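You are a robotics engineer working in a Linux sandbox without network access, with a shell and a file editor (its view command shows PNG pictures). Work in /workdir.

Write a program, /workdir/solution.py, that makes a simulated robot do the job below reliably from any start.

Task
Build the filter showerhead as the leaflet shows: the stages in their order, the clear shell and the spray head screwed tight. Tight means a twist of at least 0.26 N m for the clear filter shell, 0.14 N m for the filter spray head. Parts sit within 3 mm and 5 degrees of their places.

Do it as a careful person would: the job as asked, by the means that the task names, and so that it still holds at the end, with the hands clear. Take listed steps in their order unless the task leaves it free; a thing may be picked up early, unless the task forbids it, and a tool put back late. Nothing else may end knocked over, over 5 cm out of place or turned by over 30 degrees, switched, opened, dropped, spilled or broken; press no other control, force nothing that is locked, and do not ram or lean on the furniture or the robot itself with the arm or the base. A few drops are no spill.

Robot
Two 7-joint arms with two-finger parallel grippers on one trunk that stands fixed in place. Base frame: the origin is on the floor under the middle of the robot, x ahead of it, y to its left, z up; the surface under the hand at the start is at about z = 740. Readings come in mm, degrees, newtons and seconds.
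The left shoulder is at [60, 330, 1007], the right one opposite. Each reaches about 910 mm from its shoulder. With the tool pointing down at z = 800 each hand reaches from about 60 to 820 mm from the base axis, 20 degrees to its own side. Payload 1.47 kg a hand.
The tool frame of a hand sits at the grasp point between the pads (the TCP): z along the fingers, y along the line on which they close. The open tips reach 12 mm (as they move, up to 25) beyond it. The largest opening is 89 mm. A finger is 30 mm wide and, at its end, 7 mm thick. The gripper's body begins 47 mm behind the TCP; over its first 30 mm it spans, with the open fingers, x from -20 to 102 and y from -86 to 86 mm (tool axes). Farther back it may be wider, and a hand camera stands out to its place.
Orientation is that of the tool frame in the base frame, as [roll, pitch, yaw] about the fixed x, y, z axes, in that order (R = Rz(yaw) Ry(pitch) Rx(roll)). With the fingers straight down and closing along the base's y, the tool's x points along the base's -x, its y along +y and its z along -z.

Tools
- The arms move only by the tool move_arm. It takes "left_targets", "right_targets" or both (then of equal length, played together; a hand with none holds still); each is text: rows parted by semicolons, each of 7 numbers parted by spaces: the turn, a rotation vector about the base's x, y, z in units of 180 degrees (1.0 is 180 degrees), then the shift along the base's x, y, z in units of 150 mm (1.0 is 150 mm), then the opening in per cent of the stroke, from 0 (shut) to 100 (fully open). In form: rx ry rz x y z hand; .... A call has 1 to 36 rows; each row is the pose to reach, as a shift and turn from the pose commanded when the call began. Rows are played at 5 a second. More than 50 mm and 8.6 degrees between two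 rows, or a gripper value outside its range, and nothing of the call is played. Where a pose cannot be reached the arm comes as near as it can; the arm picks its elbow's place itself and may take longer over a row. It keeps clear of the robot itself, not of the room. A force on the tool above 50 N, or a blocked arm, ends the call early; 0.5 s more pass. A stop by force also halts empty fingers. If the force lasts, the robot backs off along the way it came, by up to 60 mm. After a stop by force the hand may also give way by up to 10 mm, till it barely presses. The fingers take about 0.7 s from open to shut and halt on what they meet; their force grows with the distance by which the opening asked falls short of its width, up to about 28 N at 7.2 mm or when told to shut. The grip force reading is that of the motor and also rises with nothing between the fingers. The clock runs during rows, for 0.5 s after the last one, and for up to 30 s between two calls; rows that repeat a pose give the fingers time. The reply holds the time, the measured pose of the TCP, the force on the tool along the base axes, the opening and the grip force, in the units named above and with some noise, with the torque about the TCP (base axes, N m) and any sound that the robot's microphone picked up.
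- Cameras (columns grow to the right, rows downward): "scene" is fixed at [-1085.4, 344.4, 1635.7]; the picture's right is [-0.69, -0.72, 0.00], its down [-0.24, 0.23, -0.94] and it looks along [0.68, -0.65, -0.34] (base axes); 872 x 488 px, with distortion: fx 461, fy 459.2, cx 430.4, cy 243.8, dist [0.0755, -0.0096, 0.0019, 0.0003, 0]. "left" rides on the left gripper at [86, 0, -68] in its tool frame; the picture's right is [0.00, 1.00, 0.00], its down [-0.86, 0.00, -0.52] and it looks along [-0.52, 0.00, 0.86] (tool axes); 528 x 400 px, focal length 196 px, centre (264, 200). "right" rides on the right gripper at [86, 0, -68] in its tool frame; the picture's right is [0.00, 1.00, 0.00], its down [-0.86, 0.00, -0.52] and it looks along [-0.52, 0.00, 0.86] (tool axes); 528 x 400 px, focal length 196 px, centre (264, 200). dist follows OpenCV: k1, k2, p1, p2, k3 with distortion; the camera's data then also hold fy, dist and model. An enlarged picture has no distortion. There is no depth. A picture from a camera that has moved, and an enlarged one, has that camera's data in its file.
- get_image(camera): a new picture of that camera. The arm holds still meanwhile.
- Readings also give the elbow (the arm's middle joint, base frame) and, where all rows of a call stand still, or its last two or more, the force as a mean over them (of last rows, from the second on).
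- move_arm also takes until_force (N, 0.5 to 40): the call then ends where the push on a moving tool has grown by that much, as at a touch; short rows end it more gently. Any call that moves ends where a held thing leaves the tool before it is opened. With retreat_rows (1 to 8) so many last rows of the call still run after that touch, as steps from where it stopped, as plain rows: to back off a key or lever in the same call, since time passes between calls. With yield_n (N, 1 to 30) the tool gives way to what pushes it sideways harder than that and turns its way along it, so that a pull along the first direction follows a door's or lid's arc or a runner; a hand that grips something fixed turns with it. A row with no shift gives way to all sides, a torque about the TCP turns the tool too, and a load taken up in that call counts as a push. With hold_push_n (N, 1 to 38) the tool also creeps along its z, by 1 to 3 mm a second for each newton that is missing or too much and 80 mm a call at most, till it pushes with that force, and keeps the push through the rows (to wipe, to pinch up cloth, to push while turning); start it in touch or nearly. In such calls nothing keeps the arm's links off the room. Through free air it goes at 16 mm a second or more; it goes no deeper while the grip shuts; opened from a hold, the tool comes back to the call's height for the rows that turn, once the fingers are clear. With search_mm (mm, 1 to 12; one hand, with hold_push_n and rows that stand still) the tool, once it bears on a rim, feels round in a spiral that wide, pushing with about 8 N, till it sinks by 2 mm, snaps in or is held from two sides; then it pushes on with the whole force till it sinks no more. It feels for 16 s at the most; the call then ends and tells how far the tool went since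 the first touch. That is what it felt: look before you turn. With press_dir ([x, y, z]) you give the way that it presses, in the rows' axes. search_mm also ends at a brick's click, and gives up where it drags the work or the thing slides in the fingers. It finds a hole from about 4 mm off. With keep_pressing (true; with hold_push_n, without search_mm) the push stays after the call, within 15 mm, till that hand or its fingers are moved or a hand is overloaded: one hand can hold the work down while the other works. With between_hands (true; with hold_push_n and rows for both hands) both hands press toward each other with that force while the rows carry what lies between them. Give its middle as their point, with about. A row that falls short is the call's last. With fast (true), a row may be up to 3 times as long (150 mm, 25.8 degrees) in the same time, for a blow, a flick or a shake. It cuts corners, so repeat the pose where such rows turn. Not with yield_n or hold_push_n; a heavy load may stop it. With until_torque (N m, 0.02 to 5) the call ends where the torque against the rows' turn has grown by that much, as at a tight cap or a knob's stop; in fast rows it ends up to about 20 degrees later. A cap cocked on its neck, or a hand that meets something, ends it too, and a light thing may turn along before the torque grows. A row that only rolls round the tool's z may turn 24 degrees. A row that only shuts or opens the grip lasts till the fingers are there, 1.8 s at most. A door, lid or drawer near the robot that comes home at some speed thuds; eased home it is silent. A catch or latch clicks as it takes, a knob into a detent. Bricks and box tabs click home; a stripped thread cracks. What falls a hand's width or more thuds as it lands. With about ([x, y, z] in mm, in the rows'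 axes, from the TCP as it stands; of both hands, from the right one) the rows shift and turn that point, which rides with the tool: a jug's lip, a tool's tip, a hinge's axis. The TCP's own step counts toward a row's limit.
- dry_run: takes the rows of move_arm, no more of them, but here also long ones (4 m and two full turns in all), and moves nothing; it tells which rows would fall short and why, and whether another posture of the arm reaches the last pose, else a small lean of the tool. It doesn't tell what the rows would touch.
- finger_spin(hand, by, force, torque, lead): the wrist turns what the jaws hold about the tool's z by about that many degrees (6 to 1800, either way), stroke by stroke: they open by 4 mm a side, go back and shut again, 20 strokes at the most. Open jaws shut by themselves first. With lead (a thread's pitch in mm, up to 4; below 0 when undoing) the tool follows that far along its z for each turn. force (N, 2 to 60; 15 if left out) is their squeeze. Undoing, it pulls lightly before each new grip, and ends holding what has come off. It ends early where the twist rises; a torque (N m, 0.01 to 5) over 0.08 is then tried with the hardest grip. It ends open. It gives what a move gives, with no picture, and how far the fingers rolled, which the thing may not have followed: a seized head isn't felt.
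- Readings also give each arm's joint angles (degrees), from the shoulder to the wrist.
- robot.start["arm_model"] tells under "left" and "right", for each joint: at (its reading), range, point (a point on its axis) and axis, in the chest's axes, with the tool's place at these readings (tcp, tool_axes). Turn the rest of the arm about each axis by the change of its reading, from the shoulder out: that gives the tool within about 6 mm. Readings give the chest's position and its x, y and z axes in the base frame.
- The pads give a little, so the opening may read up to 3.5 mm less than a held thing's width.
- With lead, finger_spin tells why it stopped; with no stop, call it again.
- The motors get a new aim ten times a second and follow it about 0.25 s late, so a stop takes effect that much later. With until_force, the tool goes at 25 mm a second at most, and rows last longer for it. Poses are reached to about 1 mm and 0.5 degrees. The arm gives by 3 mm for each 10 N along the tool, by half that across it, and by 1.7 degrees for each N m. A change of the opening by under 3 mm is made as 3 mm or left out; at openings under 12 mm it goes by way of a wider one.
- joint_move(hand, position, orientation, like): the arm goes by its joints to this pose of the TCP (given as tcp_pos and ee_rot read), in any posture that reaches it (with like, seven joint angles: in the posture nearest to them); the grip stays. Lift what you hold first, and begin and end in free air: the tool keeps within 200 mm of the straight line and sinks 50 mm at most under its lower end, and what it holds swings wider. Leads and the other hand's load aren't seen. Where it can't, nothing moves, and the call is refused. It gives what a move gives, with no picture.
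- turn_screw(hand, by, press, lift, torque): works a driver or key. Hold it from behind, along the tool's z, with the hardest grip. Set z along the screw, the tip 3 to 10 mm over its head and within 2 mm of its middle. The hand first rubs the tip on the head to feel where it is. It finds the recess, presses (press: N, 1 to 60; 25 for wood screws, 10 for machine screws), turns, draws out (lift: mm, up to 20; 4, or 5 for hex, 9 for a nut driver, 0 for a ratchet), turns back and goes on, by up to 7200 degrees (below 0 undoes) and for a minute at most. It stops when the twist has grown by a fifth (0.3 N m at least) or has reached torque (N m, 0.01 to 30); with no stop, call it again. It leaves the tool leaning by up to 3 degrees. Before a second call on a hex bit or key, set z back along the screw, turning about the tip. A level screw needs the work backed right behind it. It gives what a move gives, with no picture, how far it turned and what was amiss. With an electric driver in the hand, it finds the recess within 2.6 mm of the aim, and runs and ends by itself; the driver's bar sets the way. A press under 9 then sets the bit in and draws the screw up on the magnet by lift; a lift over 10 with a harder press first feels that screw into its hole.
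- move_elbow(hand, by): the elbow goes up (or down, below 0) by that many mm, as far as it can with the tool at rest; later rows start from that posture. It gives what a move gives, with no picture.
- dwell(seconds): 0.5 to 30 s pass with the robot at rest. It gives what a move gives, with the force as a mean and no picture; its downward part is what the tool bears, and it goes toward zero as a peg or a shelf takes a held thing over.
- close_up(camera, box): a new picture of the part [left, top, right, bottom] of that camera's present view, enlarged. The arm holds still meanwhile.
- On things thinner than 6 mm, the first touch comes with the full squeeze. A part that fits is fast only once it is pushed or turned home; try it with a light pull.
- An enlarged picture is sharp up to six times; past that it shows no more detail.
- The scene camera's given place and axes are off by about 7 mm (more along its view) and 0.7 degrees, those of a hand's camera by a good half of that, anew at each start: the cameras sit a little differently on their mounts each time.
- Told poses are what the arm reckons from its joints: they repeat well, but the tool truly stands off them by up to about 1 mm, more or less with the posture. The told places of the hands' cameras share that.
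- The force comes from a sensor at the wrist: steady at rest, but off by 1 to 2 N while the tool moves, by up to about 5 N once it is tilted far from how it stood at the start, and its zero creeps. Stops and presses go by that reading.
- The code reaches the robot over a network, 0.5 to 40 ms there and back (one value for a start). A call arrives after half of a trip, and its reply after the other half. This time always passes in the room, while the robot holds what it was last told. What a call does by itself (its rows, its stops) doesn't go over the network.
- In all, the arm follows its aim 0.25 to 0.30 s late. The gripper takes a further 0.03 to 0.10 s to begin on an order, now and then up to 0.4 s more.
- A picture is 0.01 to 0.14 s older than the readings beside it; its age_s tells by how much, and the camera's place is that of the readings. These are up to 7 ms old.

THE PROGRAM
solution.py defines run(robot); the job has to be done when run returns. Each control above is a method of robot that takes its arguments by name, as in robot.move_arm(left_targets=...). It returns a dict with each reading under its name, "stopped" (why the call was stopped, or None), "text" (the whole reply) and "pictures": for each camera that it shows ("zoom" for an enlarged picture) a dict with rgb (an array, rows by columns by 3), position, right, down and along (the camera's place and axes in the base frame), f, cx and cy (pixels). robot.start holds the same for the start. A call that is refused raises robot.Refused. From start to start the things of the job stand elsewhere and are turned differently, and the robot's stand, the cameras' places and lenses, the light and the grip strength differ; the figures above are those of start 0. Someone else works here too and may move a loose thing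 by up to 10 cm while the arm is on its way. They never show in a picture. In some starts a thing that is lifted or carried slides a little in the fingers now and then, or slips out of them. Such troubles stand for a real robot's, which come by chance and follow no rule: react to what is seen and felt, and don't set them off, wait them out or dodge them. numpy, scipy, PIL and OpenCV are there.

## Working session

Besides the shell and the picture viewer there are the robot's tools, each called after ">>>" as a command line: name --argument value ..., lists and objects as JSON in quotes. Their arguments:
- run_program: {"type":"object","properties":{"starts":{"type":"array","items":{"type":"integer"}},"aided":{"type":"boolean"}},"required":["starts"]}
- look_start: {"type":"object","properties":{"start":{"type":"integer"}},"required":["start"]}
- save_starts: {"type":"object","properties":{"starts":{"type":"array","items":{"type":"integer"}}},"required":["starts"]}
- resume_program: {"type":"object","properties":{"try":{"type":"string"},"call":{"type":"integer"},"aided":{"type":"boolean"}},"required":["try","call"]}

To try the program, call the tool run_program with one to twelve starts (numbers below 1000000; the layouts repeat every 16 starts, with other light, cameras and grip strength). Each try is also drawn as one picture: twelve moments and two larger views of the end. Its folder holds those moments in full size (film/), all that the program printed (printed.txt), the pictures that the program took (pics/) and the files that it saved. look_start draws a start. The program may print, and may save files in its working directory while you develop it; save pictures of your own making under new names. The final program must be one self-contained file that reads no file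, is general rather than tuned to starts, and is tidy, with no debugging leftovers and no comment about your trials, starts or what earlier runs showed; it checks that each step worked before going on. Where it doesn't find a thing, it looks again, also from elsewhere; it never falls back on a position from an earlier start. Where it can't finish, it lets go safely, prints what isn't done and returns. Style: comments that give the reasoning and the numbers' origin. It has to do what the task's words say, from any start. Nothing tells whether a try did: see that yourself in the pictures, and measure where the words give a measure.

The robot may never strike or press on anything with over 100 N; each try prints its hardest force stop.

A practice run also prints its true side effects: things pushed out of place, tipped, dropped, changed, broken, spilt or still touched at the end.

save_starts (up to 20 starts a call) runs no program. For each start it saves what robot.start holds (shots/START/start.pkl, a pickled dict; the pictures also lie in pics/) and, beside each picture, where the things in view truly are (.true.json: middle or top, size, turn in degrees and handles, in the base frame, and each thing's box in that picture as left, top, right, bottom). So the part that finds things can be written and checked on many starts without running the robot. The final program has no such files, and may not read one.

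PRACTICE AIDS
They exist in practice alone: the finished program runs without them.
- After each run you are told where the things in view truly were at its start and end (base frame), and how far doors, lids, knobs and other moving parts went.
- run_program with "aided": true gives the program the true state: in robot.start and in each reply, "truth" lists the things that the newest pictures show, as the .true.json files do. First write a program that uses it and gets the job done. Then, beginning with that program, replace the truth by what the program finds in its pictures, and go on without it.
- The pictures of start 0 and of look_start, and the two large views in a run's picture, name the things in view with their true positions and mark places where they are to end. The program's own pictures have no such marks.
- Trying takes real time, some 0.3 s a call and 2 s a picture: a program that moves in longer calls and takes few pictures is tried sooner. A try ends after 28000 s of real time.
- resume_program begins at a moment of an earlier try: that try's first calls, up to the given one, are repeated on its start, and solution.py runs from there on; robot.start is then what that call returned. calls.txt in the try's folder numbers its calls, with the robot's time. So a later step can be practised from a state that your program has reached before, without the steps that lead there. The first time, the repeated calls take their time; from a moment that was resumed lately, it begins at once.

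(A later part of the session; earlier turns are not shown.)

View /workdir/dev/a.png

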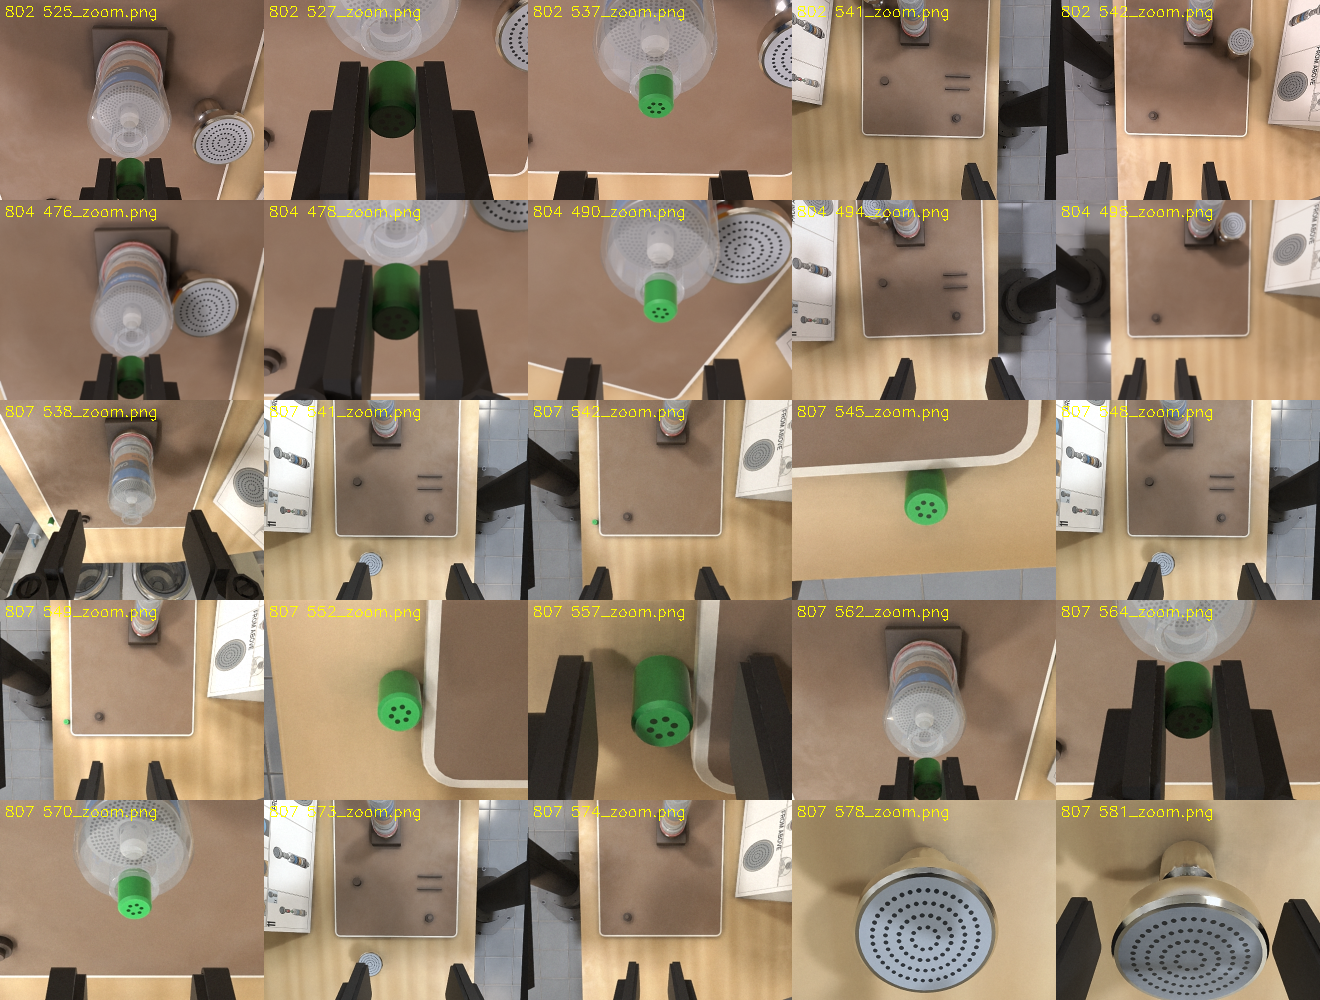

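>>> run_program --starts '[812,813,814,815,20012,31005,42014,53007,64001,75003,86006,97002]'

```text
start 812: the program ran to its end; ended at 910 s after 527 calls; force stops 0; side effects: none; picture: runs/096_start812/film.png
truly, at the start (base frame, mm): shower filter base middle [491.0, -80.0, 809.0], turned 139.0 degrees; filter housing seal middle [499.0, 56.0, 757.0], turned -90.0 degrees; steel filter screen middle [498.0, 146.0, 758.0], turned -90.0 degrees; cotton filter stage middle [647.0, -387.0, 747.0], turned 178.0 degrees; copper filter stage middle [678.0, 118.0, 755.0], turned -147.0 degrees; carbon filter stage middle [436.0, -229.0, 755.0], turned -109.0 degrees; mineral filter stage middle [580.0, 47.0, 755.0], turned 83.0 degrees; steel filter screen middle [502.0, -284.0, 758.0], turned -90.0 degrees; flow restrictor middle [582.0, -162.0, 757.0], turned -112.0 degrees; clear filter shell middle [666.0, -115.0, 776.0], turned 41.0 degrees; filter spray head middle [705.0, -14.0, 780.0], turned 127.0 degrees; brown work board middle [585.0, -68.0, 752.0], turned -90.0 degrees
truly, at the end (base frame, mm): shower filter base middle [610.0, -68.0, 809.0], turned 147.0 degrees; filter housing seal middle [611.0, -67.0, 780.0], turned -98.0 degrees; steel filter screen middle [610.0, -68.0, 794.0], turned -92.0 degrees; cotton filter stage middle [610.0, -68.0, 803.0], turned 145.0 degrees; copper filter stage middle [610.0, -68.0, 817.0], turned -154.0 degrees; carbon filter stage middle [611.0, -67.0, 831.0], turned -114.0 degrees; mineral filter stage middle [611.0, -68.0, 845.0], turned 79.0 degrees; steel filter screen middle [611.0, -68.0, 854.0], turned -94.0 degrees; clear filter shell middle [610.0, -68.0, 837.0],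 turned -89.0 degrees; filter spray head middle [610.0, -68.0, 916.0], turned 124.0 degrees
The base is in its place.
The seal is in its place.
The lower screen is in its place.
The cotton stage is in its place.
The copper stage is in its place.
The carbon stage is in its place.
The mineral stage is in its place.
The upper screen is in its place.
The shell is tightened with 0.54 N m.
The shell is in its place.
The restrictor is in its place.
The spray head is tightened with 0.33 N m.
The spray head is in its place.
The showerhead is built.

start 813: the program ran to its end; ended at 983 s after 566 calls; force stops 0; side effects: none; picture: runs/096_start813/film.png
truly, at the start (base frame, mm): shower filter base middle [305.0, 77.0, 809.0], turned -93.0 degrees; filter housing seal middle [309.0, 184.0, 757.0], turned -90.0 degrees; steel filter screen middle [309.0, 275.0, 758.0], turned -90.0 degrees; cotton filter stage middle [508.0, -177.0, 755.0], turned -176.0 degrees; copper filter stage middle [526.0, 310.0, 755.0], turned -126.0 degrees; carbon filter stage middle [231.0, 6.0, 754.0], turned -16.0 degrees; mineral filter stage middle [389.0, 290.0, 755.0], turned 119.0 degrees; steel filter screen middle [309.0, -155.0, 758.0], turned -90.0 degrees; clear filter shell middle [448.0, -43.0, 776.0], turned 165.0 degrees; filter spray head middle [465.0, 153.0, 780.0], turned -178.0 degrees; shower filter leaflet middle [682.0, -2.0, 873.0], turned -92.0 degrees; brown work board middle [394.0, 60.0, 752.0], turned -90.0 degrees
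truly, at the end (base frame, mm): shower filter base middle [419.0, 60.0, 809.0], turned -93.0 degrees; filter housing seal middle [419.0, 60.0, 780.0], turned -108.0 degrees; steel filter screen middle [419.0, 60.0, 854.0], turned -94.0 degrees; cotton filter stage middle [420.0, 60.0, 803.0], turned 136.0 degrees; copper filter stage middle [419.0, 59.0, 817.0], turned -130.0 degrees; carbon filter stage middle [419.0, 60.0, 831.0], turned -72.0 degrees; mineral filter stage middle [419.0, 60.0, 845.0], turned 131.0 degrees; steel filter screen middle [420.0, 60.0, 794.0], turned -93.0 degrees; flow restrictor middle [419.0, 60.0, 895.0], turned -176.0 degrees; clear filter shell middle [419.0, 60.0, 837.0], turned -109.0 degrees; filter spray head middle [419.0, 60.0, 916.0], turned 29.0 degrees
truly, parts that move: heated towel rail switch slides from 0 (shut) to 13 (open) mm: 0 at the start, 0 to 0 on the way, 0 at the end
The base is in its place.
The seal is in its place.
The lower screen is in its place.
The cotton stage is in its place.
The copper stage is in its place.
The carbon stage is in its place.
The mineral stage is in its place.
The upper screen is in its place.
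The shell is tightened with 0.47 N m.
The shell is in its place.
The restrictor is in its place.
The spray head is tightened with 0.37 N m.
The spray head is in its place.
The showerhead is built.

start 814: the program ran to its end; ended at 1227 s after 714 calls; force stops 0; side effects: none; picture: runs/096_start814/film.png
truly, at the start (base frame, mm): shower filter base middle [456.0, -64.0, 809.0], turned -76.0 degrees; filter housing seal middle [403.0, 82.0, 757.0], turned -89.0 degrees; steel filter screen middle [401.0, 172.0, 758.0], turned -89.0 degrees; cotton filter stage middle [489.0, -276.0, 755.0], turned -3.0 degrees; copper filter stage middle [586.0, 233.0, 753.0], turned -115.0 degrees; carbon filter stage middle [341.0, -234.0, 755.0], turned 35.0 degrees; mineral filter stage middle [493.0, 94.0, 755.0], turned -89.0 degrees; steel filter screen middle [410.0, -258.0, 758.0], turned -89.0 degrees; flow restrictor middle [375.0, -48.0, 757.0], turned -89.0 degrees; clear filter shell middle [613.0, -147.0, 776.0], turned 121.0 degrees; filter spray head middle [615.0, 13.0, 780.0], turned -152.0 degrees; brown work board middle [491.0, -41.0, 752.0], turned -89.0 degrees
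truly, at the end (base frame, mm): shower filter base middle [516.0, -40.0, 809.0], turned -92.0 degrees; filter housing seal middle [516.0, -40.0, 780.0], turned -106.0 degrees; steel filter screen middle [516.0, -40.0, 854.0], turned -95.0 degrees; cotton filter stage middle [516.0, -40.0, 803.0], turned -7.0 degrees; copper filter stage middle [516.0, -40.0, 817.0], turned -117.0 degrees; carbon filter stage middle [515.0, -40.0, 831.0], turned 24.0 degrees; mineral filter stage middle [515.0, -40.0, 845.0], turned -65.0 degrees; flow restrictor middle [515.0, -40.0, 895.0], turned -81.0 degrees; clear filter shell middle [516.0, -40.0, 837.0], turned 66.0 degrees; filter spray head middle [516.0, -40.0, 916.0], turned 54.0 degrees
The base is in its place.
The seal is in its place.
The lower screen is in its place.
The cotton stage is in its place.
The copper stage is in its place.
The carbon stage is in its place.
The mineral stage is in its place.
The upper screen is in its place.
The shell is tightened with 0.58 N m.
The shell is in its place.
The restrictor is in its place.
Trouble with the spray head: it is no longer between the fingers.
Trouble with the spray head: the spray head isn't in sight.
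The restrictor is in its place.
The spray head is tightened with 0.36 N m.
The spray head is in its place.
The showerhead is built.

start 815: the program ran to its end; ended at 957 s after 557 calls; force stops 0; side effects: none; picture: runs/096_start815/film.png
truly, at the start (base frame, mm): shower filter base middle [312.0, 15.0, 809.0], turned 27.0 degrees; filter housing seal middle [309.0, 135.0, 757.0], turned -90.0 degrees; steel filter screen middle [309.0, 225.0, 758.0], turned -90.0 degrees; cotton filter stage middle [339.0, -287.0, 747.0], turned -55.0 degrees; copper filter stage middle [485.0, 307.0, 747.0], turned -75.0 degrees; carbon filter stage middle [433.0, -125.0, 755.0], turned 142.0 degrees; mineral filter stage middle [392.0, 303.0, 747.0], turned -31.0 degrees; steel filter screen middle [309.0, -205.0, 758.0], turned -90.0 degrees; flow restrictor middle [256.0, -254.0, 757.0], turned 142.0 degrees; clear filter shell middle [496.0, 42.0, 776.0], turned 146.0 degrees; filter spray head middle [482.0, 191.0, 780.0], turned -114.0 degrees; brown work board middle [394.0, 10.0, 752.0], turned -90.0 degrees; shower filter leaflet middle [695.0, 13.0, 873.0], turned -84.0 degrees
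truly, at the end (base frame, mm): shower filter base middle [419.0, 10.0, 809.0], turned 27.0 degrees; filter housing seal middle [420.0, 10.0, 780.0], turned -110.0 degrees; steel filter screen middle [419.0, 10.0, 794.0], turned -92.0 degrees; cotton filter stage middle [419.0, 10.0, 803.0], turned -58.0 degrees; copper filter stage middle [419.0, 10.0, 817.0], turned 118.0 degrees; carbon filter stage middle [419.0, 10.0, 831.0], turned 169.0 degrees; mineral filter stage middle [419.0, 10.0, 845.0], turned -32.0 degrees; steel filter screen middle [419.0, 10.0, 854.0], turned -92.0 degrees; clear filter shell middle [419.0, 10.0, 837.0], turned -73.0 degrees; filter spray head middle [419.0, 10.0, 916.0], turned -117.0 degrees
truly, parts that move: heated towel rail switch slides from 0 (shut) to 13 (open) mm: 0 at the start, 0 to 0 on the way, 0 at the end
The base is in its place.
The seal is in its place.
The lower screen is in its place.
The cotton stage is in its place.
The copper stage is in its place.
The carbon stage is in its place.
The mineral stage is in its place.
The upper screen is in its place.
The shell is tightened with 0.63 N m.
The shell is in its place.
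The restrictor is in its place.
The spray head is tightened with 0.37 N m.
The spray head is in its place.
The showerhead is built.

start 20012: the program ran to its end; ended at 1144 s after 645 calls; force stops 0; side effects: none; picture: runs/096_start20012/film.png
truly, at the start (base frame, mm): shower filter base middle [491.0, -80.0, 809.0], turned 139.0 degrees; filter housing seal middle [499.0, 56.0, 757.0], turned -90.0 degrees; steel filter screen middle [498.0, 146.0, 758.0], turned -90.0 degrees; cotton filter stage middle [647.0, -387.0, 747.0], turned 178.0 degrees; copper filter stage middle [678.0, 118.0, 755.0], turned -147.0 degrees; carbon filter stage middle [436.0, -229.0, 755.0], turned -109.0 degrees; mineral filter stage middle [580.0, 47.0, 755.0], turned 83.0 degrees; steel filter screen middle [502.0, -284.0, 758.0], turned -90.0 degrees; flow restrictor middle [582.0, -162.0, 757.0], turned -112.0 degrees; clear filter shell middle [666.0, -115.0, 776.0], turned 41.0 degrees; filter spray head middle [705.0, -14.0, 780.0], turned 127.0 degrees; brown work board middle [585.0, -68.0, 752.0], turned -90.0 degrees
truly, at the end (base frame, mm): shower filter base middle [610.0, -68.0, 809.0], turned 147.0 degrees; filter housing seal middle [611.0, -68.0, 780.0], turned -92.0 degrees; steel filter screen middle [610.0, -68.0, 794.0], turned -93.0 degrees; cotton filter stage middle [611.0, -68.0, 803.0], turned 174.0 degrees; copper filter stage middle [611.0, -68.0, 817.0], turned -151.0 degrees; carbon filter stage middle [611.0, -68.0, 831.0], turned -115.0 degrees; mineral filter stage middle [611.0, -68.0, 845.0], turned 79.0 degrees; steel filter screen middle [611.0, -68.0, 854.0], turned -93.0 degrees; clear filter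 shell middle [611.0, -68.0, 837.0], turned -28.0 degrees; filter spray head middle [611.0, -68.0, 916.0], turned 125.0 degrees
Trouble with the base: it isn't where it was.
The base is in its place.
The seal is in its place.
The lower screen is in its place.
The cotton stage is in its place.
The copper stage is in its place.
The carbon stage is in its place.
The mineral stage is in its place.
The upper screen is in its place.
The shell is tightened with 0.49 N m.
The shell is in its place.
The restrictor is in its place.
The spray head is tightened with 0.28 N m.
The spray head is in its place.
The showerhead is built.

start 31005: the program ran to its end; ended at 937 s after 539 calls; force stops 0; side effects: none; picture: runs/096_start31005/film.png
truly, at the start (base frame, mm): shower filter base middle [305.0, 77.0, 809.0], turned -93.0 degrees; filter housing seal middle [309.0, 184.0, 757.0], turned -90.0 degrees; steel filter screen middle [309.0, 275.0, 758.0], turned -90.0 degrees; cotton filter stage middle [508.0, -177.0, 755.0], turned -176.0 degrees; copper filter stage middle [526.0, 310.0, 755.0], turned -126.0 degrees; mineral filter stage middle [389.0, 290.0, 755.0], turned 119.0 degrees; steel filter screen middle [309.0, -155.0, 758.0], turned -90.0 degrees; clear filter shell middle [448.0, -43.0, 776.0], turned 165.0 degrees; filter spray head middle [465.0, 153.0, 780.0], turned -178.0 degrees; shower filter leaflet middle [682.0, -2.0, 873.0], turned -92.0 degrees; brown work board middle [394.0, 60.0, 752.0], turned -90.0 degrees
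truly, at the end (base frame, mm): shower filter base middle [419.0, 60.0, 809.0], turned -93.0 degrees; filter housing seal middle [420.0, 60.0, 780.0], turned -108.0 degrees; steel filter screen middle [420.0, 60.0, 854.0], turned -93.0 degrees; cotton filter stage middle [420.0, 60.0, 803.0], turned 138.0 degrees; copper filter stage middle [420.0, 60.0, 817.0], turned -128.0 degrees; carbon filter stage middle [420.0, 60.0, 831.0], turned 87.0 degrees; mineral filter stage middle [420.0, 60.0, 845.0], turned 131.0 degrees; steel filter screen middle [419.0, 60.0, 794.0], turned -93.0 degrees; flow restrictor middle [420.0, 60.0, 895.0], turned -179.0 degrees; clear filter shell middle [419.0, 60.0, 837.0], turned -109.0 degrees; filter spray head middle [419.0, 60.0, 916.0], turned 30.0 degrees
truly, parts that move: heated towel rail switch slides from 0 (shut) to 13 (open) mm: 0 at the start, 0 to 0 on the way, 0 at the end
The base is in its place.
The seal is in its place.
The lower screen is in its place.
The cotton stage is in its place.
The copper stage is in its place.
The carbon stage is in its place.
The mineral stage is in its place.
The upper screen is in its place.
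The shell is tightened with 0.50 N m.
The shell is in its place.
The restrictor is in its place.
The spray head is tightened with 0.31 N m.
The spray head is in its place.
The showerhead is built.

start 42014: the program ran to its end; ended at 955 s after 568 calls; force stops 0; side effects: none; picture: runs/096_start42014/film.png
truly, at the start (base frame, mm): shower filter base middle [456.0, -63.0, 809.0], turned -76.0 degrees; filter housing seal middle [403.0, 82.0, 757.0], turned -89.0 degrees; steel filter screen middle [401.0, 172.0, 758.0], turned -89.0 degrees; cotton filter stage middle [489.0, -276.0, 755.0], turned -3.0 degrees; copper filter stage middle [586.0, 234.0, 753.0], turned -115.0 degrees; carbon filter stage middle [341.0, -234.0, 755.0], turned 35.0 degrees; mineral filter stage middle [493.0, 94.0, 755.0], turned -89.0 degrees; steel filter screen middle [410.0, -257.0, 758.0], turned -89.0 degrees; flow restrictor middle [375.0, -48.0, 757.0], turned -89.0 degrees; clear filter shell middle [613.0, -146.0, 776.0], turned 121.0 degrees; filter spray head middle [615.0, 13.0, 780.0], turned -152.0 degrees; brown work board middle [491.0, -41.0, 752.0], turned -89.0 degrees; shower filter leaflet middle [812.0, -107.0, 873.0], turned -82.0 degrees
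truly, at the end (base frame, mm): shower filter base middle [516.0, -40.0, 809.0], turned -92.0 degrees; filter housing seal middle [517.0, -40.0, 780.0], turned -106.0 degrees; steel filter screen middle [516.0, -40.0, 854.0], turned -91.0 degrees; cotton filter stage middle [516.0, -40.0, 803.0], turned -7.0 degrees; copper filter stage middle [516.0, -40.0, 817.0], turned -117.0 degrees; carbon filter stage middle [516.0, -40.0, 831.0], turned 28.0 degrees; mineral filter stage middle [516.0, -40.0, 845.0], turned -66.0 degrees; flow restrictor middle [517.0, -40.0, 895.0], turned -90.0 degrees; clear filter shell middle [516.0, -40.0, 837.0], turned 64.0 degrees; filter spray head middle [516.0, -40.0, 916.0], turned -108.0 degrees
The base is in its place.
The seal is in its place.
The lower screen is in its place.
The cotton stage is in its place.
The copper stage is in its place.
The carbon stage is in its place.
The mineral stage is in its place.
The upper screen is in its place.
The shell is tightened with 0.73 N m.
The shell is in its place.
The restrictor is in its place.
The spray head is tightened with 0.26 N m.
The spray head is in its place.
The showerhead is built.

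start 53007: the program ran to its end; ended at 926 s after 535 calls; force stops 0; side effects: none; picture: runs/096_start53007/film.png
truly, at the start (base frame, mm): shower filter base middle [312.0, 15.0, 809.0], turned 27.0 degrees; filter housing seal middle [309.0, 134.0, 757.0], turned -90.0 degrees; steel filter screen middle [309.0, 225.0, 758.0], turned -90.0 degrees; cotton filter stage middle [339.0, -287.0, 747.0], turned -55.0 degrees; copper filter stage middle [485.0, 306.0, 747.0], turned -75.0 degrees; carbon filter stage middle [433.0, -125.0, 755.0], turned 142.0 degrees; mineral filter stage middle [392.0, 303.0, 747.0], turned -31.0 degrees; steel filter screen middle [309.0, -205.0, 758.0], turned -90.0 degrees; flow restrictor middle [256.0, -254.0, 757.0], turned 142.0 degrees; clear filter shell middle [496.0, 42.0, 776.0], turned 146.0 degrees; filter spray head middle [482.0, 191.0, 780.0], turned -115.0 degrees; brown work board middle [394.0, 10.0, 752.0], turned -90.0 degrees; shower filter leaflet middle [695.0, 12.0, 873.0], turned -84.0 degrees
truly, at the end (base frame, mm): shower filter base middle [419.0, 10.0, 809.0], turned 27.0 degrees; filter housing seal middle [420.0, 10.0, 780.0], turned -106.0 degrees; steel filter screen middle [419.0, 10.0, 794.0], turned -98.0 degrees; cotton filter stage middle [419.0, 9.0, 803.0], turned -64.0 degrees; copper filter stage middle [419.0, 10.0, 817.0], turned -82.0 degrees; carbon filter stage middle [419.0, 10.0, 831.0], turned 164.0 degrees; mineral filter stage middle [419.0, 10.0, 845.0], turned -38.0 degrees; steel filter screen middle [419.0, 10.0, 854.0], turned -97.0 degrees; clear filter shell middle [419.0, 10.0, 837.0], turned -74.0 degrees; filter spray head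 middle [419.0, 10.0, 916.0], turned -116.0 degrees
The base is in its place.
The seal is in its place.
The lower screen is in its place.
The cotton stage is in its place.
Trouble with the copper stage: it is no longer between the fingers.
The copper stage is in its place.
The carbon stage is in its place.
The mineral stage is in its place.
The upper screen is in its place.
The shell is tightened with 0.49 N m.
The shell is in its place.
The restrictor is in its place.
The spray head is tightened with 0.38 N m.
The spray head is in its place.
The showerhead is built.

start 64001: the program ran to its end; ended at 1119 s after 658 calls; force stops 0; side effects: none; picture: runs/096_start64001/film.png
truly, at the start (base frame, mm): shower filter base middle [290.0, -61.0, 809.0], turned -109.0 degrees; filter housing seal middle [359.0, 134.0, 757.0], turned -90.0 degrees; steel filter screen middle [359.0, 225.0, 758.0], turned -90.0 degrees; cotton filter stage middle [530.0, -254.0, 755.0], turned -17.0 degrees; copper filter stage middle [560.0, 23.0, 755.0], turned 51.0 degrees; carbon filter stage middle [434.0, -77.0, 755.0], turned 95.0 degrees; mineral filter stage middle [415.0, 302.0, 747.0], turned -29.0 degrees; steel filter screen middle [359.0, -205.0, 758.0], turned -90.0 degrees; flow restrictor middle [298.0, 3.0, 757.0], turned -118.0 degrees; clear filter shell middle [523.0, -97.0, 776.0], turned -48.0 degrees; filter spray head middle [518.0, 167.0, 780.0], turned 16.0 degrees; brown work board middle [444.0, 10.0, 752.0], turned -90.0 degrees; shower filter leaflet middle [754.0, 7.0, 873.0], turned -97.0 degrees
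truly, at the end (base frame, mm): shower filter base middle [469.0, 10.0, 809.0], turned -93.0 degrees; filter housing seal middle [470.0, 11.0, 780.0], turned -108.0 degrees; steel filter screen middle [469.0, 10.0, 854.0], turned -96.0 degrees; cotton filter stage middle [469.0, 10.0, 803.0], turned -23.0 degrees; copper filter stage middle [469.0, 10.0, 817.0], turned 91.0 degrees; carbon filter stage middle [469.0, 10.0, 831.0], turned 162.0 degrees; mineral filter stage middle [469.0, 10.0, 845.0], turned -33.0 degrees; flow restrictor middle [469.0, 11.0, 895.0], turned -119.0 degrees; clear filter shell middle [469.0, 10.0, 837.0], turned 65.0 degrees; filter spray head middle [469.0, 10.0, 916.0], turned -107.0 degrees
The base is in its place.
The seal is in its place.
The lower screen is in its place.
The cotton stage is in its place.
The copper stage is in its place.
The carbon stage is in its place.
The mineral stage is in its place.
The upper screen is in its place.
The shell is tightened with 0.54 N m.
The shell is in its place.
The restrictor is in its place.
Trouble with the spray head: it isn't where it was.
The restrictor is in its place.
The spray head is tightened with 0.33 N m.
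The spray head is in its place.
The showerhead is built.

start 75003: the program ran to its end; ended at 911 s after 570 calls; force stops 0; side effects: sf seal on the floor; picture: runs/096_start75003/film.png
truly, at the start (base frame, mm): shower filter base middle [294.0, -84.0, 809.0], turned -26.0 degrees; filter housing seal middle [359.0, 84.0, 757.0], turned -90.0 degrees; steel filter screen middle [359.0, 175.0, 758.0], turned -90.0 degrees; cotton filter stage middle [512.0, -214.0, 755.0], turned 38.0 degrees; copper filter stage middle [503.0, 284.0, 747.0], turned -125.0 degrees; carbon filter stage middle [287.0, 75.0, 755.0], turned 104.0 degrees; mineral filter stage middle [475.0, 104.0, 755.0], turned 76.0 degrees; steel filter screen middle [359.0, -255.0, 758.0], turned -90.0 degrees; flow restrictor middle [325.0, -24.0, 757.0], turned -178.0 degrees; clear filter shell middle [546.0, -24.0, 776.0], turned 90.0 degrees; filter spray head middle [573.0, 65.0, 780.0], turned -178.0 degrees; brown work board middle [444.0, -40.0, 752.0], turned -90.0 degrees; shower filter leaflet middle [751.0, 8.0, 873.0], turned -91.0 degrees
truly, at the end (base frame, mm): shower filter base middle [469.0, -40.0, 809.0], turned -30.0 degrees; filter housing seal middle [698.0, -1068.0, 2.0], turned -93.0 degrees; steel filter screen middle [359.0, 175.0, 758.0], turned -90.0 degrees; cotton filter stage middle [512.0, -214.0, 755.0], turned 38.0 degrees; copper filter stage middle [503.0, 284.0, 747.0], turned -125.0 degrees; carbon filter stage middle [287.0, 75.0, 755.0], turned 104.0 degrees; mineral filter stage middle [475.0, 104.0, 755.0], turned 76.0 degrees; steel filter screen middle [359.0, -255.0, 758.0], turned -90.0 degrees; flow restrictor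 middle [325.0, -24.0, 757.0], turned -178.0 degrees; clear filter shell middle [357.0, -155.0, 776.0], turned 154.0 degrees; filter spray head middle [573.0, 65.0, 780.0], turned -178.0 degrees
The base is in its place.
Trouble with the seal: the seal doesn't sit in the fingers as it should.
Trouble with the seal: the seal isn't in sight.
Trouble with the seal: the seal isn't in sight.
Trouble with the seal: the seal isn't in sight.
Trouble with the seal: the seal isn't in sight.
Trouble with the seal: the seal isn't in sight.
Trouble with the seal: the seal isn't in sight.
Trouble with the seal: the seal isn't in sight.
Trouble with the seal: the seal isn't in sight.
Trouble with the seal: the seal isn't in sight.
Trouble with the seal: the seal isn't in sight.
Trouble with the seal: the seal isn't in sight.
Trouble with the seal: the seal isn't in sight.
Stopped: the seal can't be put in its place. Not in place: seal, lower screen, cotton stage, copper stage, carbon stage, mineral stage, upper screen, shell, restrictor, spray head.

start 86006: the program ran to its end; ended at 957 s after 549 calls; force stops 0; side effects: none; picture: runs/096_start86006/film.png
truly, at the start (base frame, mm): shower filter base middle [340.0, 6.0, 809.0], turned -81.0 degrees; filter housing seal middle [359.0, 84.0, 757.0], turned -90.0 degrees; steel filter screen middle [359.0, 175.0, 758.0], turned -90.0 degrees; cotton filter stage middle [578.0, -199.0, 755.0], turned -50.0 degrees; copper filter stage middle [507.0, 267.0, 747.0], turned 11.0 degrees; carbon filter stage middle [386.0, -134.0, 755.0], turned 153.0 degrees; mineral filter stage middle [477.0, 158.0, 755.0], turned 78.0 degrees; steel filter screen middle [359.0, -255.0, 758.0], turned -90.0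 degrees; flow restrictor middle [438.0, -137.0, 757.0], turned -26.0 degrees; clear filter shell middle [566.0, -114.0, 776.0], turned -123.0 degrees; filter spray head middle [586.0, 222.0, 780.0], turned -98.0 degrees; brown work board middle [444.0, -40.0, 752.0], turned -90.0 degrees
truly, at the end (base frame, mm): shower filter base middle [469.0, -40.0, 809.0], turned -93.0 degrees; filter housing seal middle [470.0, -40.0, 780.0], turned -13.0 degrees; steel filter screen middle [469.0, -40.0, 854.0], turned -100.0 degrees; cotton filter stage middle [469.0, -40.0, 803.0], turned 97.0 degrees; copper filter stage middle [469.0, -40.0, 817.0], turned 151.0 degrees; carbon filter stage middle [470.0, -40.0, 831.0], turned 110.0 degrees; mineral filter stage middle [469.0, -40.0, 845.0], turned 73.0 degrees; steel filter screen middle [469.0, -40.0, 794.0], turned -96.0 degrees; flow restrictor middle [470.0, -40.0, 895.0], turned 31.0 degrees; clear filter shell middle [469.0, -40.0, 837.0], turned 63.0 degrees; filter spray head middle [469.0, -40.0, 916.0], turned -100.0 degrees
truly, parts that move: heated towel rail switch slides from 0 (shut) to 13 (open) mm: 0 at the start, 0 to 0 on the way, 0 at the end
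The base is in its place.
The seal is in its place.
The lower screen is in its place.
The cotton stage is in its place.
The copper stage is in its place.
The carbon stage is in its place.
The mineral stage is in its place.
The upper screen is in its place.
The shell is tightened with 0.57 N m.
The shell is in its place.
The restrictor is in its place.
The spray head is tightened with 0.35 N m.
The spray head is in its place.
The showerhead is built.

start 97002: the program ran to its end; ended at 890 s after 527 calls; force stops 0; side effects: none; picture: runs/096_start97002/film.png
truly, at the start (base frame, mm): shower filter base middle [505.0, -43.0, 809.0], turned -83.0 degrees; filter housing seal middle [409.0, 184.0, 757.0], turned -90.0 degrees; steel filter screen middle [409.0, 275.0, 758.0], turned -90.0 degrees; cotton filter stage middle [485.0, -213.0, 753.0], turned 39.0 degrees; copper filter stage middle [624.0, 266.0, 755.0], turned -17.0 degrees; carbon filter stage middle [373.0, -79.0, 755.0], turned -25.0 degrees; mineral filter stage middle [499.0, 334.0, 753.0], turned 104.0 degrees; steel filter screen middle [409.0, -155.0, 758.0], turned -90.0 degrees; flow restrictor middle [396.0, -23.0, 757.0], turned 153.0 degrees; clear filter shell middle [627.0, 44.0, 776.0], turned 65.0 degrees; filter spray head middle [642.0, 362.0, 772.0], turned -166.0 degrees; brown work board middle [494.0, 60.0, 752.0], turned -90.0 degrees
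truly, at the end (base frame, mm): shower filter base middle [519.0, 60.0, 809.0], turned -93.0 degrees; filter housing seal middle [520.0, 59.0, 780.0], turned -92.0 degrees; steel filter screen middle [519.0, 60.0, 854.0], turned -90.0 degrees; cotton filter stage middle [519.0, 59.0, 803.0], turned 27.0 degrees; copper filter stage middle [519.0, 60.0, 817.0], turned -25.0 degrees; carbon filter stage middle [519.0, 60.0, 831.0], turned -25.0 degrees; mineral filter stage middle [519.0, 59.0, 845.0], turned 107.0 degrees; steel filter screen middle [519.0, 59.0, 794.0], turned -93.0 degrees; flow restrictor middle [520.0, 59.0, 895.0], turned 167.0 degrees; clear filter shell middle [519.0, 60.0, 837.0], turned -119.0 degrees; filter spray head middle [519.0, 60.0, 916.0], turned -169.0 degrees
The base is in its place.
The seal is in its place.
The lower screen is in its place.
The cotton stage is in its place.
The copper stage is in its place.
The carbon stage is in its place.
The mineral stage is in its place.
The upper screen is in its place.
The shell is tightened with 0.72 N m.
The shell is in its place.
The restrictor is in its place.
The spray head is tightened with 0.38 N m.
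The spray head is in its place.
The showerhead is built.
```

```bash
cd /workdir; sed -n 60,190p runs/096_start75003/calls.txt | awk '{printf "%s %s %s | ", $1,$2,$4} END{print ""}'; ls runs/096_start75003/pics | grep png | sed -n 18,70p | tr '\n' ' '
```

```text
60 91.9 close_up | 61 92.1 close_up | 62 92.2 close_up | 63 92.6 close_up | 64 93.0 close_up | 65 93.4 close_up | 66 93.8 close_up | 67 94.0 close_up | 68 94.3 close_up | 69 94.6 close_up | 70 94.8 close_up | 71 107.9 move_arm | 72 109.1 move_arm | 73 109.1 close_up | 74 109.1 close_up | 75 110.0 close_up | 76 110.3 close_up | 77 110.4 close_up | 78 110.6 close_up | 79 122.4 move_arm | 80 125.8 move_arm | 81 125.8 close_up | 82 127.4 move_arm | 83 128.8 move_arm | 84 130.2 move_arm | 85 131.5 move_arm | 86 134.9 move_arm | 87 134.9 close_up | 88 136.4 move_arm | 89 137.7 move_arm | 90 141.0 move_arm | 91 142.0 move_arm | 92 143.3 move_arm | 93 146.1 move_arm | 94 147.3 move_arm | 95 149.1 move_arm | 96 152.1 move_arm | 97 154.3 move_arm | 98 154.3 close_up | 99 154.4 close_up | 100 157.0 close_up | 101 157.7 close_up | 102 157.9 close_up | 103 158.0 close_up | 104 158.1 close_up | 105 161.1 move_arm | 106 165.2 move_arm | 107 165.2 close_up | 108 166.3 move_arm | 109 169.7 move_arm | 110 169.7 close_up | 111 171.1 move_arm | 112 172.5 move_arm | 113 176.7 move_arm | 114 176.7 close_up | 115 177.9 move_arm | 116 177.9 close_up | 117 179.9 move_arm | 118 181.3 move_arm | 119 182.7 move_arm | 120 184.0 move_arm | 121 186.3 move_arm | 122 187.5 move_arm | 123 188.2 move_arm | 124 189.4 move_arm | 125 191.6 move_arm | 126 193.3 move_arm | 127 193.3 close_up | 128 196.5 move_arm | 129 198.7 move_arm | 130 198.8 close_up | 131 198.8 close_up | 132 202.2 move_arm | 133 206.4 move_arm | 134 206.4 close_up | 135 207.8 move_arm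 | 136 209.2 move_arm | 137 210.6 move_arm | 138 211.9 move_arm | 139 215.3 move_arm | 140 215.3 close_up | 141 216.7 move_arm | 142 218.1 move_arm | 143 219.8 move_arm | 144 224.0 move_arm | 145 226.1 joint_move | 146 229.4 move_arm | 147 229.5 close_up | 148 233.3 move_arm | 149 233.3 close_up | 150 234.7 move_arm | 151 236.7 move_arm | 152 240.6 move_arm | 153 240.6 close_up | 154 245.7 move_arm | 155 248.9 move_arm | 156 248.9 close_up | 157 252.9 move_arm | 158 252.9 close_up | 159 258.2 move_arm | 160 260.4 move_arm | 161 260.4 close_up | 162 263.9 move_arm | 163 263.9 close_up | 164 267.5 move_arm | 165 267.5 close_up | 166 272.4 move_arm | 167 274.7 move_arm | 168 274.7 close_up | 169 274.7 close_up | 170 277.1 move_arm | 171 278.7 move_arm | 172 278.7 close_up | 173 278.7 close_up | 174 281.7 move_arm | 175 283.9 move_arm | 176 284.0 close_up | 177 284.0 close_up | 178 285.0 close_up | 179 285.1 close_up | 180 285.2 close_up | 181 286.4 close_up | 182 286.6 close_up | 183 286.7 close_up | 184 286.8 close_up | 185 288.6 move_arm | 186 290.2 move_arm | 187 290.2 close_up | 188 290.2 close_up | 189 291.2 close_up | 190 294.9 move_arm | 
041_zoom.png 044_zoom.png 046_zoom.png 049_zoom.png 051_zoom.png 055_zoom.png 059_zoom.png 060_zoom.png 061_zoom.png 062_zoom.png 063_zoom.png 064_zoom.png 065_zoom.png 066_zoom.png 067_zoom.png 068_zoom.png 070_zoom.png 071_zoom.png 072_zoom.png 073_zoom.png 074_zoom.png 075_zoom.png 076_zoom.png 077_zoom.png 078_zoom.png 079_zoom.png 080_zoom.png 081_zoom.png 082_zoom.png 083_zoom.png 087_zoom.png 088_zoom.png 089_zoom.png 090_zoom.png 091_zoom.png 092_zoom.png 096_zoom.png 103_zoom.png 117_zoom.png 118_zoom.png 119_zoom.png 120_zoom.png 121_zoom.png 122_zoom.png 123_zoom.png 127_zoom.png 130_zoom.png 135_zoom.png 137_zoom.png 149_zoom.png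 153_zoom.png 154_zoom.png 157_zoom.png 
```

```bash
cd /workdir/dev; wc -l src/*; cat src/60_job.py
```

```text
   159 src/10_head.py
   431 src/20_view.py
   272 src/30_arm.py
   102 src/35_parts.py
   234 src/40_table.py
   214 src/50_plan.py
   332 src/55_bench.py
   344 src/60_job.py
    76 src/90_dev.py
  2164 total
# ------------------------------------------------------------------- the job

TOUCH = 6  # N: well over the 2 N by which the force reading errs while the tool moves
PATIENCE = 40  # steps for one part, counting a failed one thrice; it takes three to five when all goes well


class Job(Bench):
    """The steps of the assembly."""

    def __init__(self, robot):
        super().__init__(robot)
        self.flat = None  # where a flat of the held base's foot faces, in the tool frame
        self.source = None  # where the held part can be laid down, in the board's frame

    def build(self):
        self.prepare()
        table, effort, troubles, begun = self.table, collections.Counter(), 0, set()
        cramped = [part for part in table.loose if self.cramped(part)]
        while len(table.built) < len(self.parts):
            part = self.parts[len(table.built)]
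            effort[part] += 3 if troubles else 1
            if effort[part] > PATIENCE:
                raise Failure(f"the {part.name} can't be put in its place")
            try:
                if troubles == 1 and self.holding() is part and not self.arm.askew:
                    self.survey([])  # the board or a neighbour may have been moved
                elif troubles:
                    self.let_go()
                if effort[part] == 1:
                    for arm in self.arms:
                        arm.missed.clear()
                if part not in begun and effort[part] < PATIENCE / 3:
                    # The work grows tall, so what lies too near to it is moved away while the hand can get at it.
                    cramped = [other for other in cramped if other not in table.built and not self.make_room(other)]
                    begun.add(part)
                self.advance(part)
                troubles = 0
            except Failure as trouble:
                print(f"Trouble with the {(self.arm.part or part).name}: {trouble}.")
                troubles += 1

    def advance(self, part):
        """Does the next thing that the part needs. It counts as built only once a look shows it seated."""
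        table = self.table
        if self.holding():
            return self.insert(part)
        if part in table.loose:
            return self.fetch(part)
        pose = self.seen_on_stack(part)
        if pose and table.seated(part, pose):
            table.built.append(part)
            print(f"The {part.name} is in its place.")
        elif pose and part.thread:
            height = pose.foot[2] - table.seat(part).foot[2]
            self.take_from_above(part, height)
            self.screw(part, height)
        elif pose and part.shape in (SEAL, SCREEN, STAGE):
            self.press(part, pose)
        else:
            self.look_round(part, (pose or table.seat(part).shifted(UP * 10)).at(part.shape.height / 2))
            self.seek(part)
            del table.built[-1:]  # its fall may have knocked the part before it off, so that one is checked again

    def cramped(self, part):
        """Whether a loose part will be hard to take once the parts before it are built."""
        cost = plan_transfer(self.table.supposing(self.parts[:self.parts.index(part)], {}), self.arms, part).cost
        log('LATER', part.name, round(cost, 0))  #DEV
        return cost >= (CRAMPED if part.tilts[0] else np.inf)  # a lying part needs room to spare, since it may roll

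    def make_room(self, part):
        """Tells whether the part is out of the cramp."""
        self.seek(part)
        return not self.cramped(part) or self.move(part)

    def fetch(self, part):
        """Takes a loose part for putting it in; or else moves it, or what is in the way, so that it can be taken."""
        self.seek(part)
        plan = plan_transfer(self.table, self.arms, part)
        if plan.cost < np.inf:
            self.pick(part, plan)
        elif not (self.move(part) or any(map(self.move, in_the_way(self.table, self.arms, part))) or self.push(part)):
            raise Failure("there is no room to take it")

    def move(self, part):
        """Lays a loose part down in a better place or attitude. Tells whether there was one."""
        move = plan_move(self.table, self.arms, part, self.parts[:self.parts.index(part)])
        if move:
            log('MOVE', part.name, move[1])  #DEV
            self.pick(part, move[0])
            self.source = self.table.board.local(move[1])
            self.let_go()
        return bool(move)

    def push(self, part):
        """Pushes a loose part out of a cramp with the shut fingers. Tells whether there was a way."""
        push = plan_push(self.table, self.arms, part)
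        if push:
            plan, by = push
            arm = self.use(plan.arm)
            log('PUSH', part.name, arm.side, round(plan.cost), 'winding', round(arm.winding(plan.hand)), 'slant', round(slant(plan.hand)), by)  #DEV
            arm.gap = plan.gap
            self.travel(arm, plan.hand.shifted(UP * HOVER))
            self.come_down(plan.hand)
            arm.shift(by + unit(by) * RUN_UP, step=3, rest=1, until_force=3 * TOUCH)  # only a jam is to stop it
            arm.shift(-unit(by) * RUN_UP, step=3)
            arm.shift(UP * HOVER, step=10)
            self.table.loose[part] = self.table.loose[part].shifted(by)
        return bool(push)

    def come_down(self, hand):
        """From the hover over this hand straight down to it."""
        self.arm.settle(hand.shifted(UP * (HOVER - 10)))
        if self.arm.lower(hand.origin[2], TOUCH) > 2:
            raise Failure("the hand met something on its way down")

    def pick(self, part, plan):
        arm, table = self.use(plan.arm), self.table
        log('PLAN', part.name, arm.side, round(plan.cost), 'hold', plan.hold, 'winding', round(arm.winding(plan.hand)), 'gap', plan.gap)  #DEV
        arm.gap = plan.gap
        self.travel(arm, plan.hand.shifted(UP * HOVER))
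        pose, view = self.inspect(part)
        hand, relief = aligned(plan.hand, plan.hold, pose), Relief(table, [part] + table.under(part))
        if relief.headroom(hand.world(arm.cloud()), 2) < -1 or arm.strain(hand) == np.inf:
            raise Failure("it doesn't lie as it seemed to")
        if part.shape is BASE:
            self.flat = find_flat(view, pose) @ hand.axes
        self.come_down(hand)
        view = arm.look_at(part.shape, pose).among(table.things(part))
        if view.unhidden(part.shape.cloud(pose)).mean() > 0.7:
            pose = fit(part.shape, [view], pose, (2, 2, 0.3), 0.3)
            log('THERE', pose.foot - table.loose[part].foot, pose, versus(part, pose))  #DEV
            if pose.quality < 0.8 * SURE:
                raise Failure("it is no longer between the fingers")
            if part.shape is RESTRICTOR and wrong_way_round(view, pose):
                table.loose[part] = pose.reversed(part.shape.height)
                raise Failure("it lies the other way round")
        arm.grip(0)
        held = arm.hand.local(pose)
        arm.part, arm.hold = part, held.shifted(LEFT * (plan.hold.foot - held.foot))  # the fingers centre it
        self.source, arm.askew = table.board.local(table.loose.pop(part)), False
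        table.fast.discard(part)
        if self.holding():
            arm.shift(UP * 20, step=5)
        if not self.holding():
            raise Failure("the fingers don't hold it")

    def holding(self):
        """The part that the fingers still hold, if any. The opening may read up to 3.5 mm less than its width."""
        part = self.arm.part
        return part if part and max(part.width - 4.2, part.width / 2) < self.arm.opening < part.width + 2 else None

    def insert(self, part):
        """Carries the held part over the work and lowers it into its place, or onto the start of its thread."""
        arm, table = self.use(self.arm), self.table
        spins = SPINS
        if part.shape is BASE:
            spins = self.misturn(next(hands(arm.hold, table.seat(part)))) + np.arange(0, 360, 60)
        plan = plan_placing(arm, part, arm.hold, table.seat(part), Relief(table, table.built), part.fall, spins)
        if plan.cost == np.inf:
            raise Failure("there is no room to put it in")
        fall = round(plan.hand.world(arm.hold).foot[2] - table.seat(part).foot[2], 1)
        rest, mouth = part.thread.length if part.thread else fall, table.top() - table.seat(part).foot[2]
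        log('PLACING', part.name, round(plan.cost), 'winding', round(arm.winding(plan.hand)), 'fall', round(fall, 1))  #DEV
        self.locate_stack(plan.hand.shifted(UP * (mouth + 20 + part.slide - fall)))

        def hand_at(height):
            hand = aligned(plan.hand, arm.hold, table.seat(part).shifted(UP * height))
            return hand.turned(UP * self.misturn(hand), table.seat(part).foot) if part.shape is BASE else hand

        if part.shape is SEAL:  # it passes the tube with room to spare, but has to meet the boss exactly
            mouth = max(rest, BASE_BOSS.height - part.seat)
        self.travel(arm, hand_at(mouth + 20 + part.slide))
        flat = self.flat
        for attempt in range(12):
            view = self.check_hold()
            if (abs(hand_at(fall).origin - plan.hand.origin) > [7, 7, 3.5]).any():
                return  # it has slid by more than the plan has to spare, so the next step plans anew
            if part.shape is BASE:  # it may have spun in the grip, but between the fingers its holes show less well
                self.flat = find_flat(view, arm.hand.world(arm.hold)) @ arm.hand.axes if attempt % 3 else flat
            drift = table.drift(view, {part: arm.hand.world(arm.hold)}) if part.shape is SEAL else None
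            if drift is not None:
                table.board = table.board.shifted(drift * [1, 1, 0])
            # From the third attempt on, the aims spread round the first like a sunflower's seeds, up to 1.4 mm.
            aside = level(137.5 * attempt) * 0.45 * np.sqrt(max(attempt - 1, 0))
            arm.settle(hand_at(mouth + 3).shifted(aside))
            beyond = 0 if fall else 2  # where the hand has room, it feels for the seat
            short = arm.lower(hand_at(rest - beyond).origin[2], TOUCH, step=3) - beyond
            log('LOWERED', part.name, 'short', round(short, 1), versus(part, arm.hand.world(arm.hold)))  #DEV
            if short <= 2.5:
                break
            arm.shift(UP * (hand_at(mouth + 10).origin[2] - arm.hand.origin[2]), step=8)
        else:
            raise Failure("it doesn't go in")
        if not rest:
            table.fast.add(part)
        if part.thread and angle(arm.hold.axis, -UP) < 5:
            self.screw(part, part.thread.length)
        else:
            self.release()

    def misturn(self, hand):
        """By how much the hand has to turn for the flats of the base's foot to face the socket's."""
        return wrap(bearing(self.table.board.axes[:, 0]) + 30 - bearing(hand.axes @ self.flat), 60)

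    def release(self):
        """Opens the fingers a little and lifts them off the part."""
        arm = self.arm
        top = arm.hand.world(arm.part.shape.cloud(arm.hold))[:, 2].max()
        arm.grip(arm.part.width + RELEASE)
        arm.part = None
        arm.shift(UP * (top + 5 - arm.hand.world(arm.cloud())[:, 2].min()), step=8)

    def press(self, part, pose):
        """Walks a part down with the fingertips, from two sides in turn and in small steps, so that it can't cock."""
        table = self.table
        table.board = table.board.shifted((pose.foot - table.seat(part).foot) * [1, 1, 0])
        seat, (_, arm, _, sides, gap) = table.seat(part), plan_pressing(table, self.by_turn(), part, pose)
        log('PRESS', arm.side, [round(arm.winding(hand)) for hand in sides])  #DEV
        left, steps, firm = pose.foot[2] - seat.foot[2], [4.5, 4.5], 0
        relief, points = Relief(table, table.built), hand_cloud(round(gap + RELEASE)) + AHEAD * 2
        needed = max(-relief.headroom(sides[0].turned(UP * spin, seat.foot).world(points), 8) for spin in SPINS)
        over = UP * (6 + max(12, left, needed))  # this high, the hand can swing round the tube
        self.use(arm).gap = gap
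        if part.shape is SEAL and left > 11.3:  # it may lie off centre, with one side on the boss's top (14 mm)
            self.centre_seal(sides[1], over)
        else:
            self.travel(arm, sides[0].shifted(over))
        for push, side in enumerate([0, 1] * 7):
            hand, other, step = sides[side], left, steps[side]
            arm.gap = gap + 0.4 * max(push - 1, 0) * (left > 9)  # if it doesn't budge, a pad may stand on the boss
            by = arm.sign * (arm.winding(hand) - arm.winding(arm.hand))
            arm.follow([arm.hand.turned(UP * t, seat.foot) for t in np.linspace(0, by, int(abs(by) / 7) + 2)[1:]])
            arm.settle(hand.shifted(over))
            aim, force = other - step if other > 4 else -14, min(4 * step, 36)
            left = arm.lower(hand.origin[2] + max(aim, 10.5 - step), force, step=2) + max(aim, 10.5 - step)
            if left < 8.5:  # past the boss's edge (10 mm) the pads close in, so that they can't slide off the seal
                arm.grip(gap - 3.2)
                left = arm.lower(hand.origin[2] + aim, force, step=2) + aim
            steps[side] += 1.5 * (left > max(other - 1.5, SEATED))  # the arm gives by 3 mm for each 10 N more
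            log('PUSHED', side, 'aim', round(aim, 1), 'left', round(left, 1), np.round(hand.local(arm.hand.origin), 1), arm.opening)  #DEV
            arm.grip(gap + RELEASE)
            arm.shift(hand.origin + over - arm.hand.origin, step=10)
            firm = firm + 1 if aim == -14 and left < SEATED else 0
            if firm == 2:
                table.fast.add(part)
                return
        raise Failure("it doesn't go home")

    def centre_seal(self, hand, over):
        """Pushes the seal's low side in with the pads' edges. hand: the one for pressing that side;
        4.4 mm behind it, the pads just meet a centred seal."""
        arm, back = self.arm, hand.axes[:, 0]
        self.travel(arm, hand.shifted(over + back * 14))
        arm.settle(hand.shifted(over + back * 14))
        arm.lower(hand.origin[2] + 5, TOUCH, step=3)
        arm.shift(back * (4.4 - 14), step=1.5, rest=1, until_force=TOUCH)
        arm.shift(back * 4)
        arm.shift(over - UP * 5, step=10)
        arm.settle(hand.shifted(over), 1)

    def take_from_above(self, part, height):
        """Grips a part that stands on its thread, with the tool's z along its axis."""
        table, hold = self.table, part.holds[0]
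        table.loose[part] = table.seat(part).shifted(UP * height)
        try:
            plan = cheapest(plan_grips(table, self.arms, part, [hold], 0))
            if plan.cost == np.inf:
                raise Failure("there is no room to turn it")
            arm = self.use(plan.arm)
            arm.gap = plan.gap
            self.travel(arm, plan.hand.shifted(UP * HOVER))
            pose = fit(part.shape, [arm.look_at(part.shape, table.loose[part])], table.loose[part], (1, 1, 1), 0.3)
            log('ABOVE', pose.foot - table.loose[part].foot, pose, versus(part, pose))  #DEV
        finally:
            del table.loose[part]
        hand = aligned(plan.hand, hold, Pose(pose.at(part.shape.height / 2) - UP * part.shape.height / 2))
        self.come_down(hand)
        arm.part, arm.hold = part, hold

    def screw(self, part, height):
        """Turns the part clockwise, stroke by stroke over the wrist's range, and tightens it."""
        arm, thread = self.arm, part.thread
        begin, end = (295, 45) if arm.side == "left" else (-5, 245)  # 55 degrees remain for tightening
        zero, met = arm.torque[2], False
        try:
            while not met:
                if height < -3 or arm.force[2] > 20:
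                    raise Failure("its thread doesn't take")
                if arm.gap or arm.sign * (arm.winding(arm.hand) - end) < 8:
                    arm.grip(part.width + 12)
                    start = Frame(arm.hand.origin, tool(arm.sign * begin))
                    arm.roll(arm.sign * (arm.winding(arm.hand) - begin), 22)
                    arm.settle(start, 0.6)
                    zero = arm.torque[2]
                    arm.grip(0)
                # A stop takes effect late, so the last millimetre of the thread is turned slowly.
                before, free = arm.winding(arm.hand), (height - 1) / thread.lead * 360
                by, step = (min(free, abs(before - end)), 12) if free > 10 else (min(140, abs(before - end)), 4)
                met = arm.roll(by, step, thread.lead, until_torque=thread.tight / 2 + 0.01 * step)
                height -= abs(arm.winding(arm.hand) - before) / 360 * thread.lead
            # Then a degree at a time, reading the twist at rest. The aim lies well over what the task asks,
            # since the reading errs by some 0.03 N m.
            twists = []
            while max(twists, default=0) < 1.8 * thread.tight and len(twists) < 45:
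                arm.play([(-UP, 0 * UP)] * 3)
                twists.append(arm.torque[2] - zero)
            log('SCREWED', part.name, 'left', round(height, 2), 'zero', zero, np.array(twists), versus(part, self.table.seat(part)))  #DEV
        finally:
            self.release()
        if max(twists) < thread.tight + 0.06:
            raise Failure("it doesn't get tight")
        print(f"The {part.name} is tightened with {max(twists):.2f} N m.")
        self.table.fast.add(part)

    def let_go(self):
        """Leaves the hand empty; what it still holds is laid down gently."""
        arm, part = self.arm, self.arm.part
        if self.holding():
            pose, hand = plan_laying(self.table, arm, self.table.board.world(self.source))
            over = np.clip(15 - Relief(self.table).headroom(hand.world(arm.cloud()), 2), 20, 100)
            self.travel(arm, hand.shifted(UP * (over + 5)))
            arm.settle(hand.shifted(UP * over))
            arm.lower(hand.origin[2], TOUCH, step=3)
            self.release()
            self.table.loose[part] = pose
        elif part:
            arm.grip(part.width + 2 * RELEASE)
            arm.part = None
            arm.shift(UP * HOVER, step=10)


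def run(robot):
    job = Job(robot)
    try:
        job.build()
        print("The showerhead is built.")
    except Failure as trouble:
        undone = [part.name for part in job.parts if part not in job.table.built] or ["all parts"]
        print(f"Stopped: {trouble}. Not in place: {', '.join(undone)}.")
    try:
        job.let_go()
        job.withdraw()
    except Failure as trouble:
        print(f"The hands may not be clear: {trouble}.")
```

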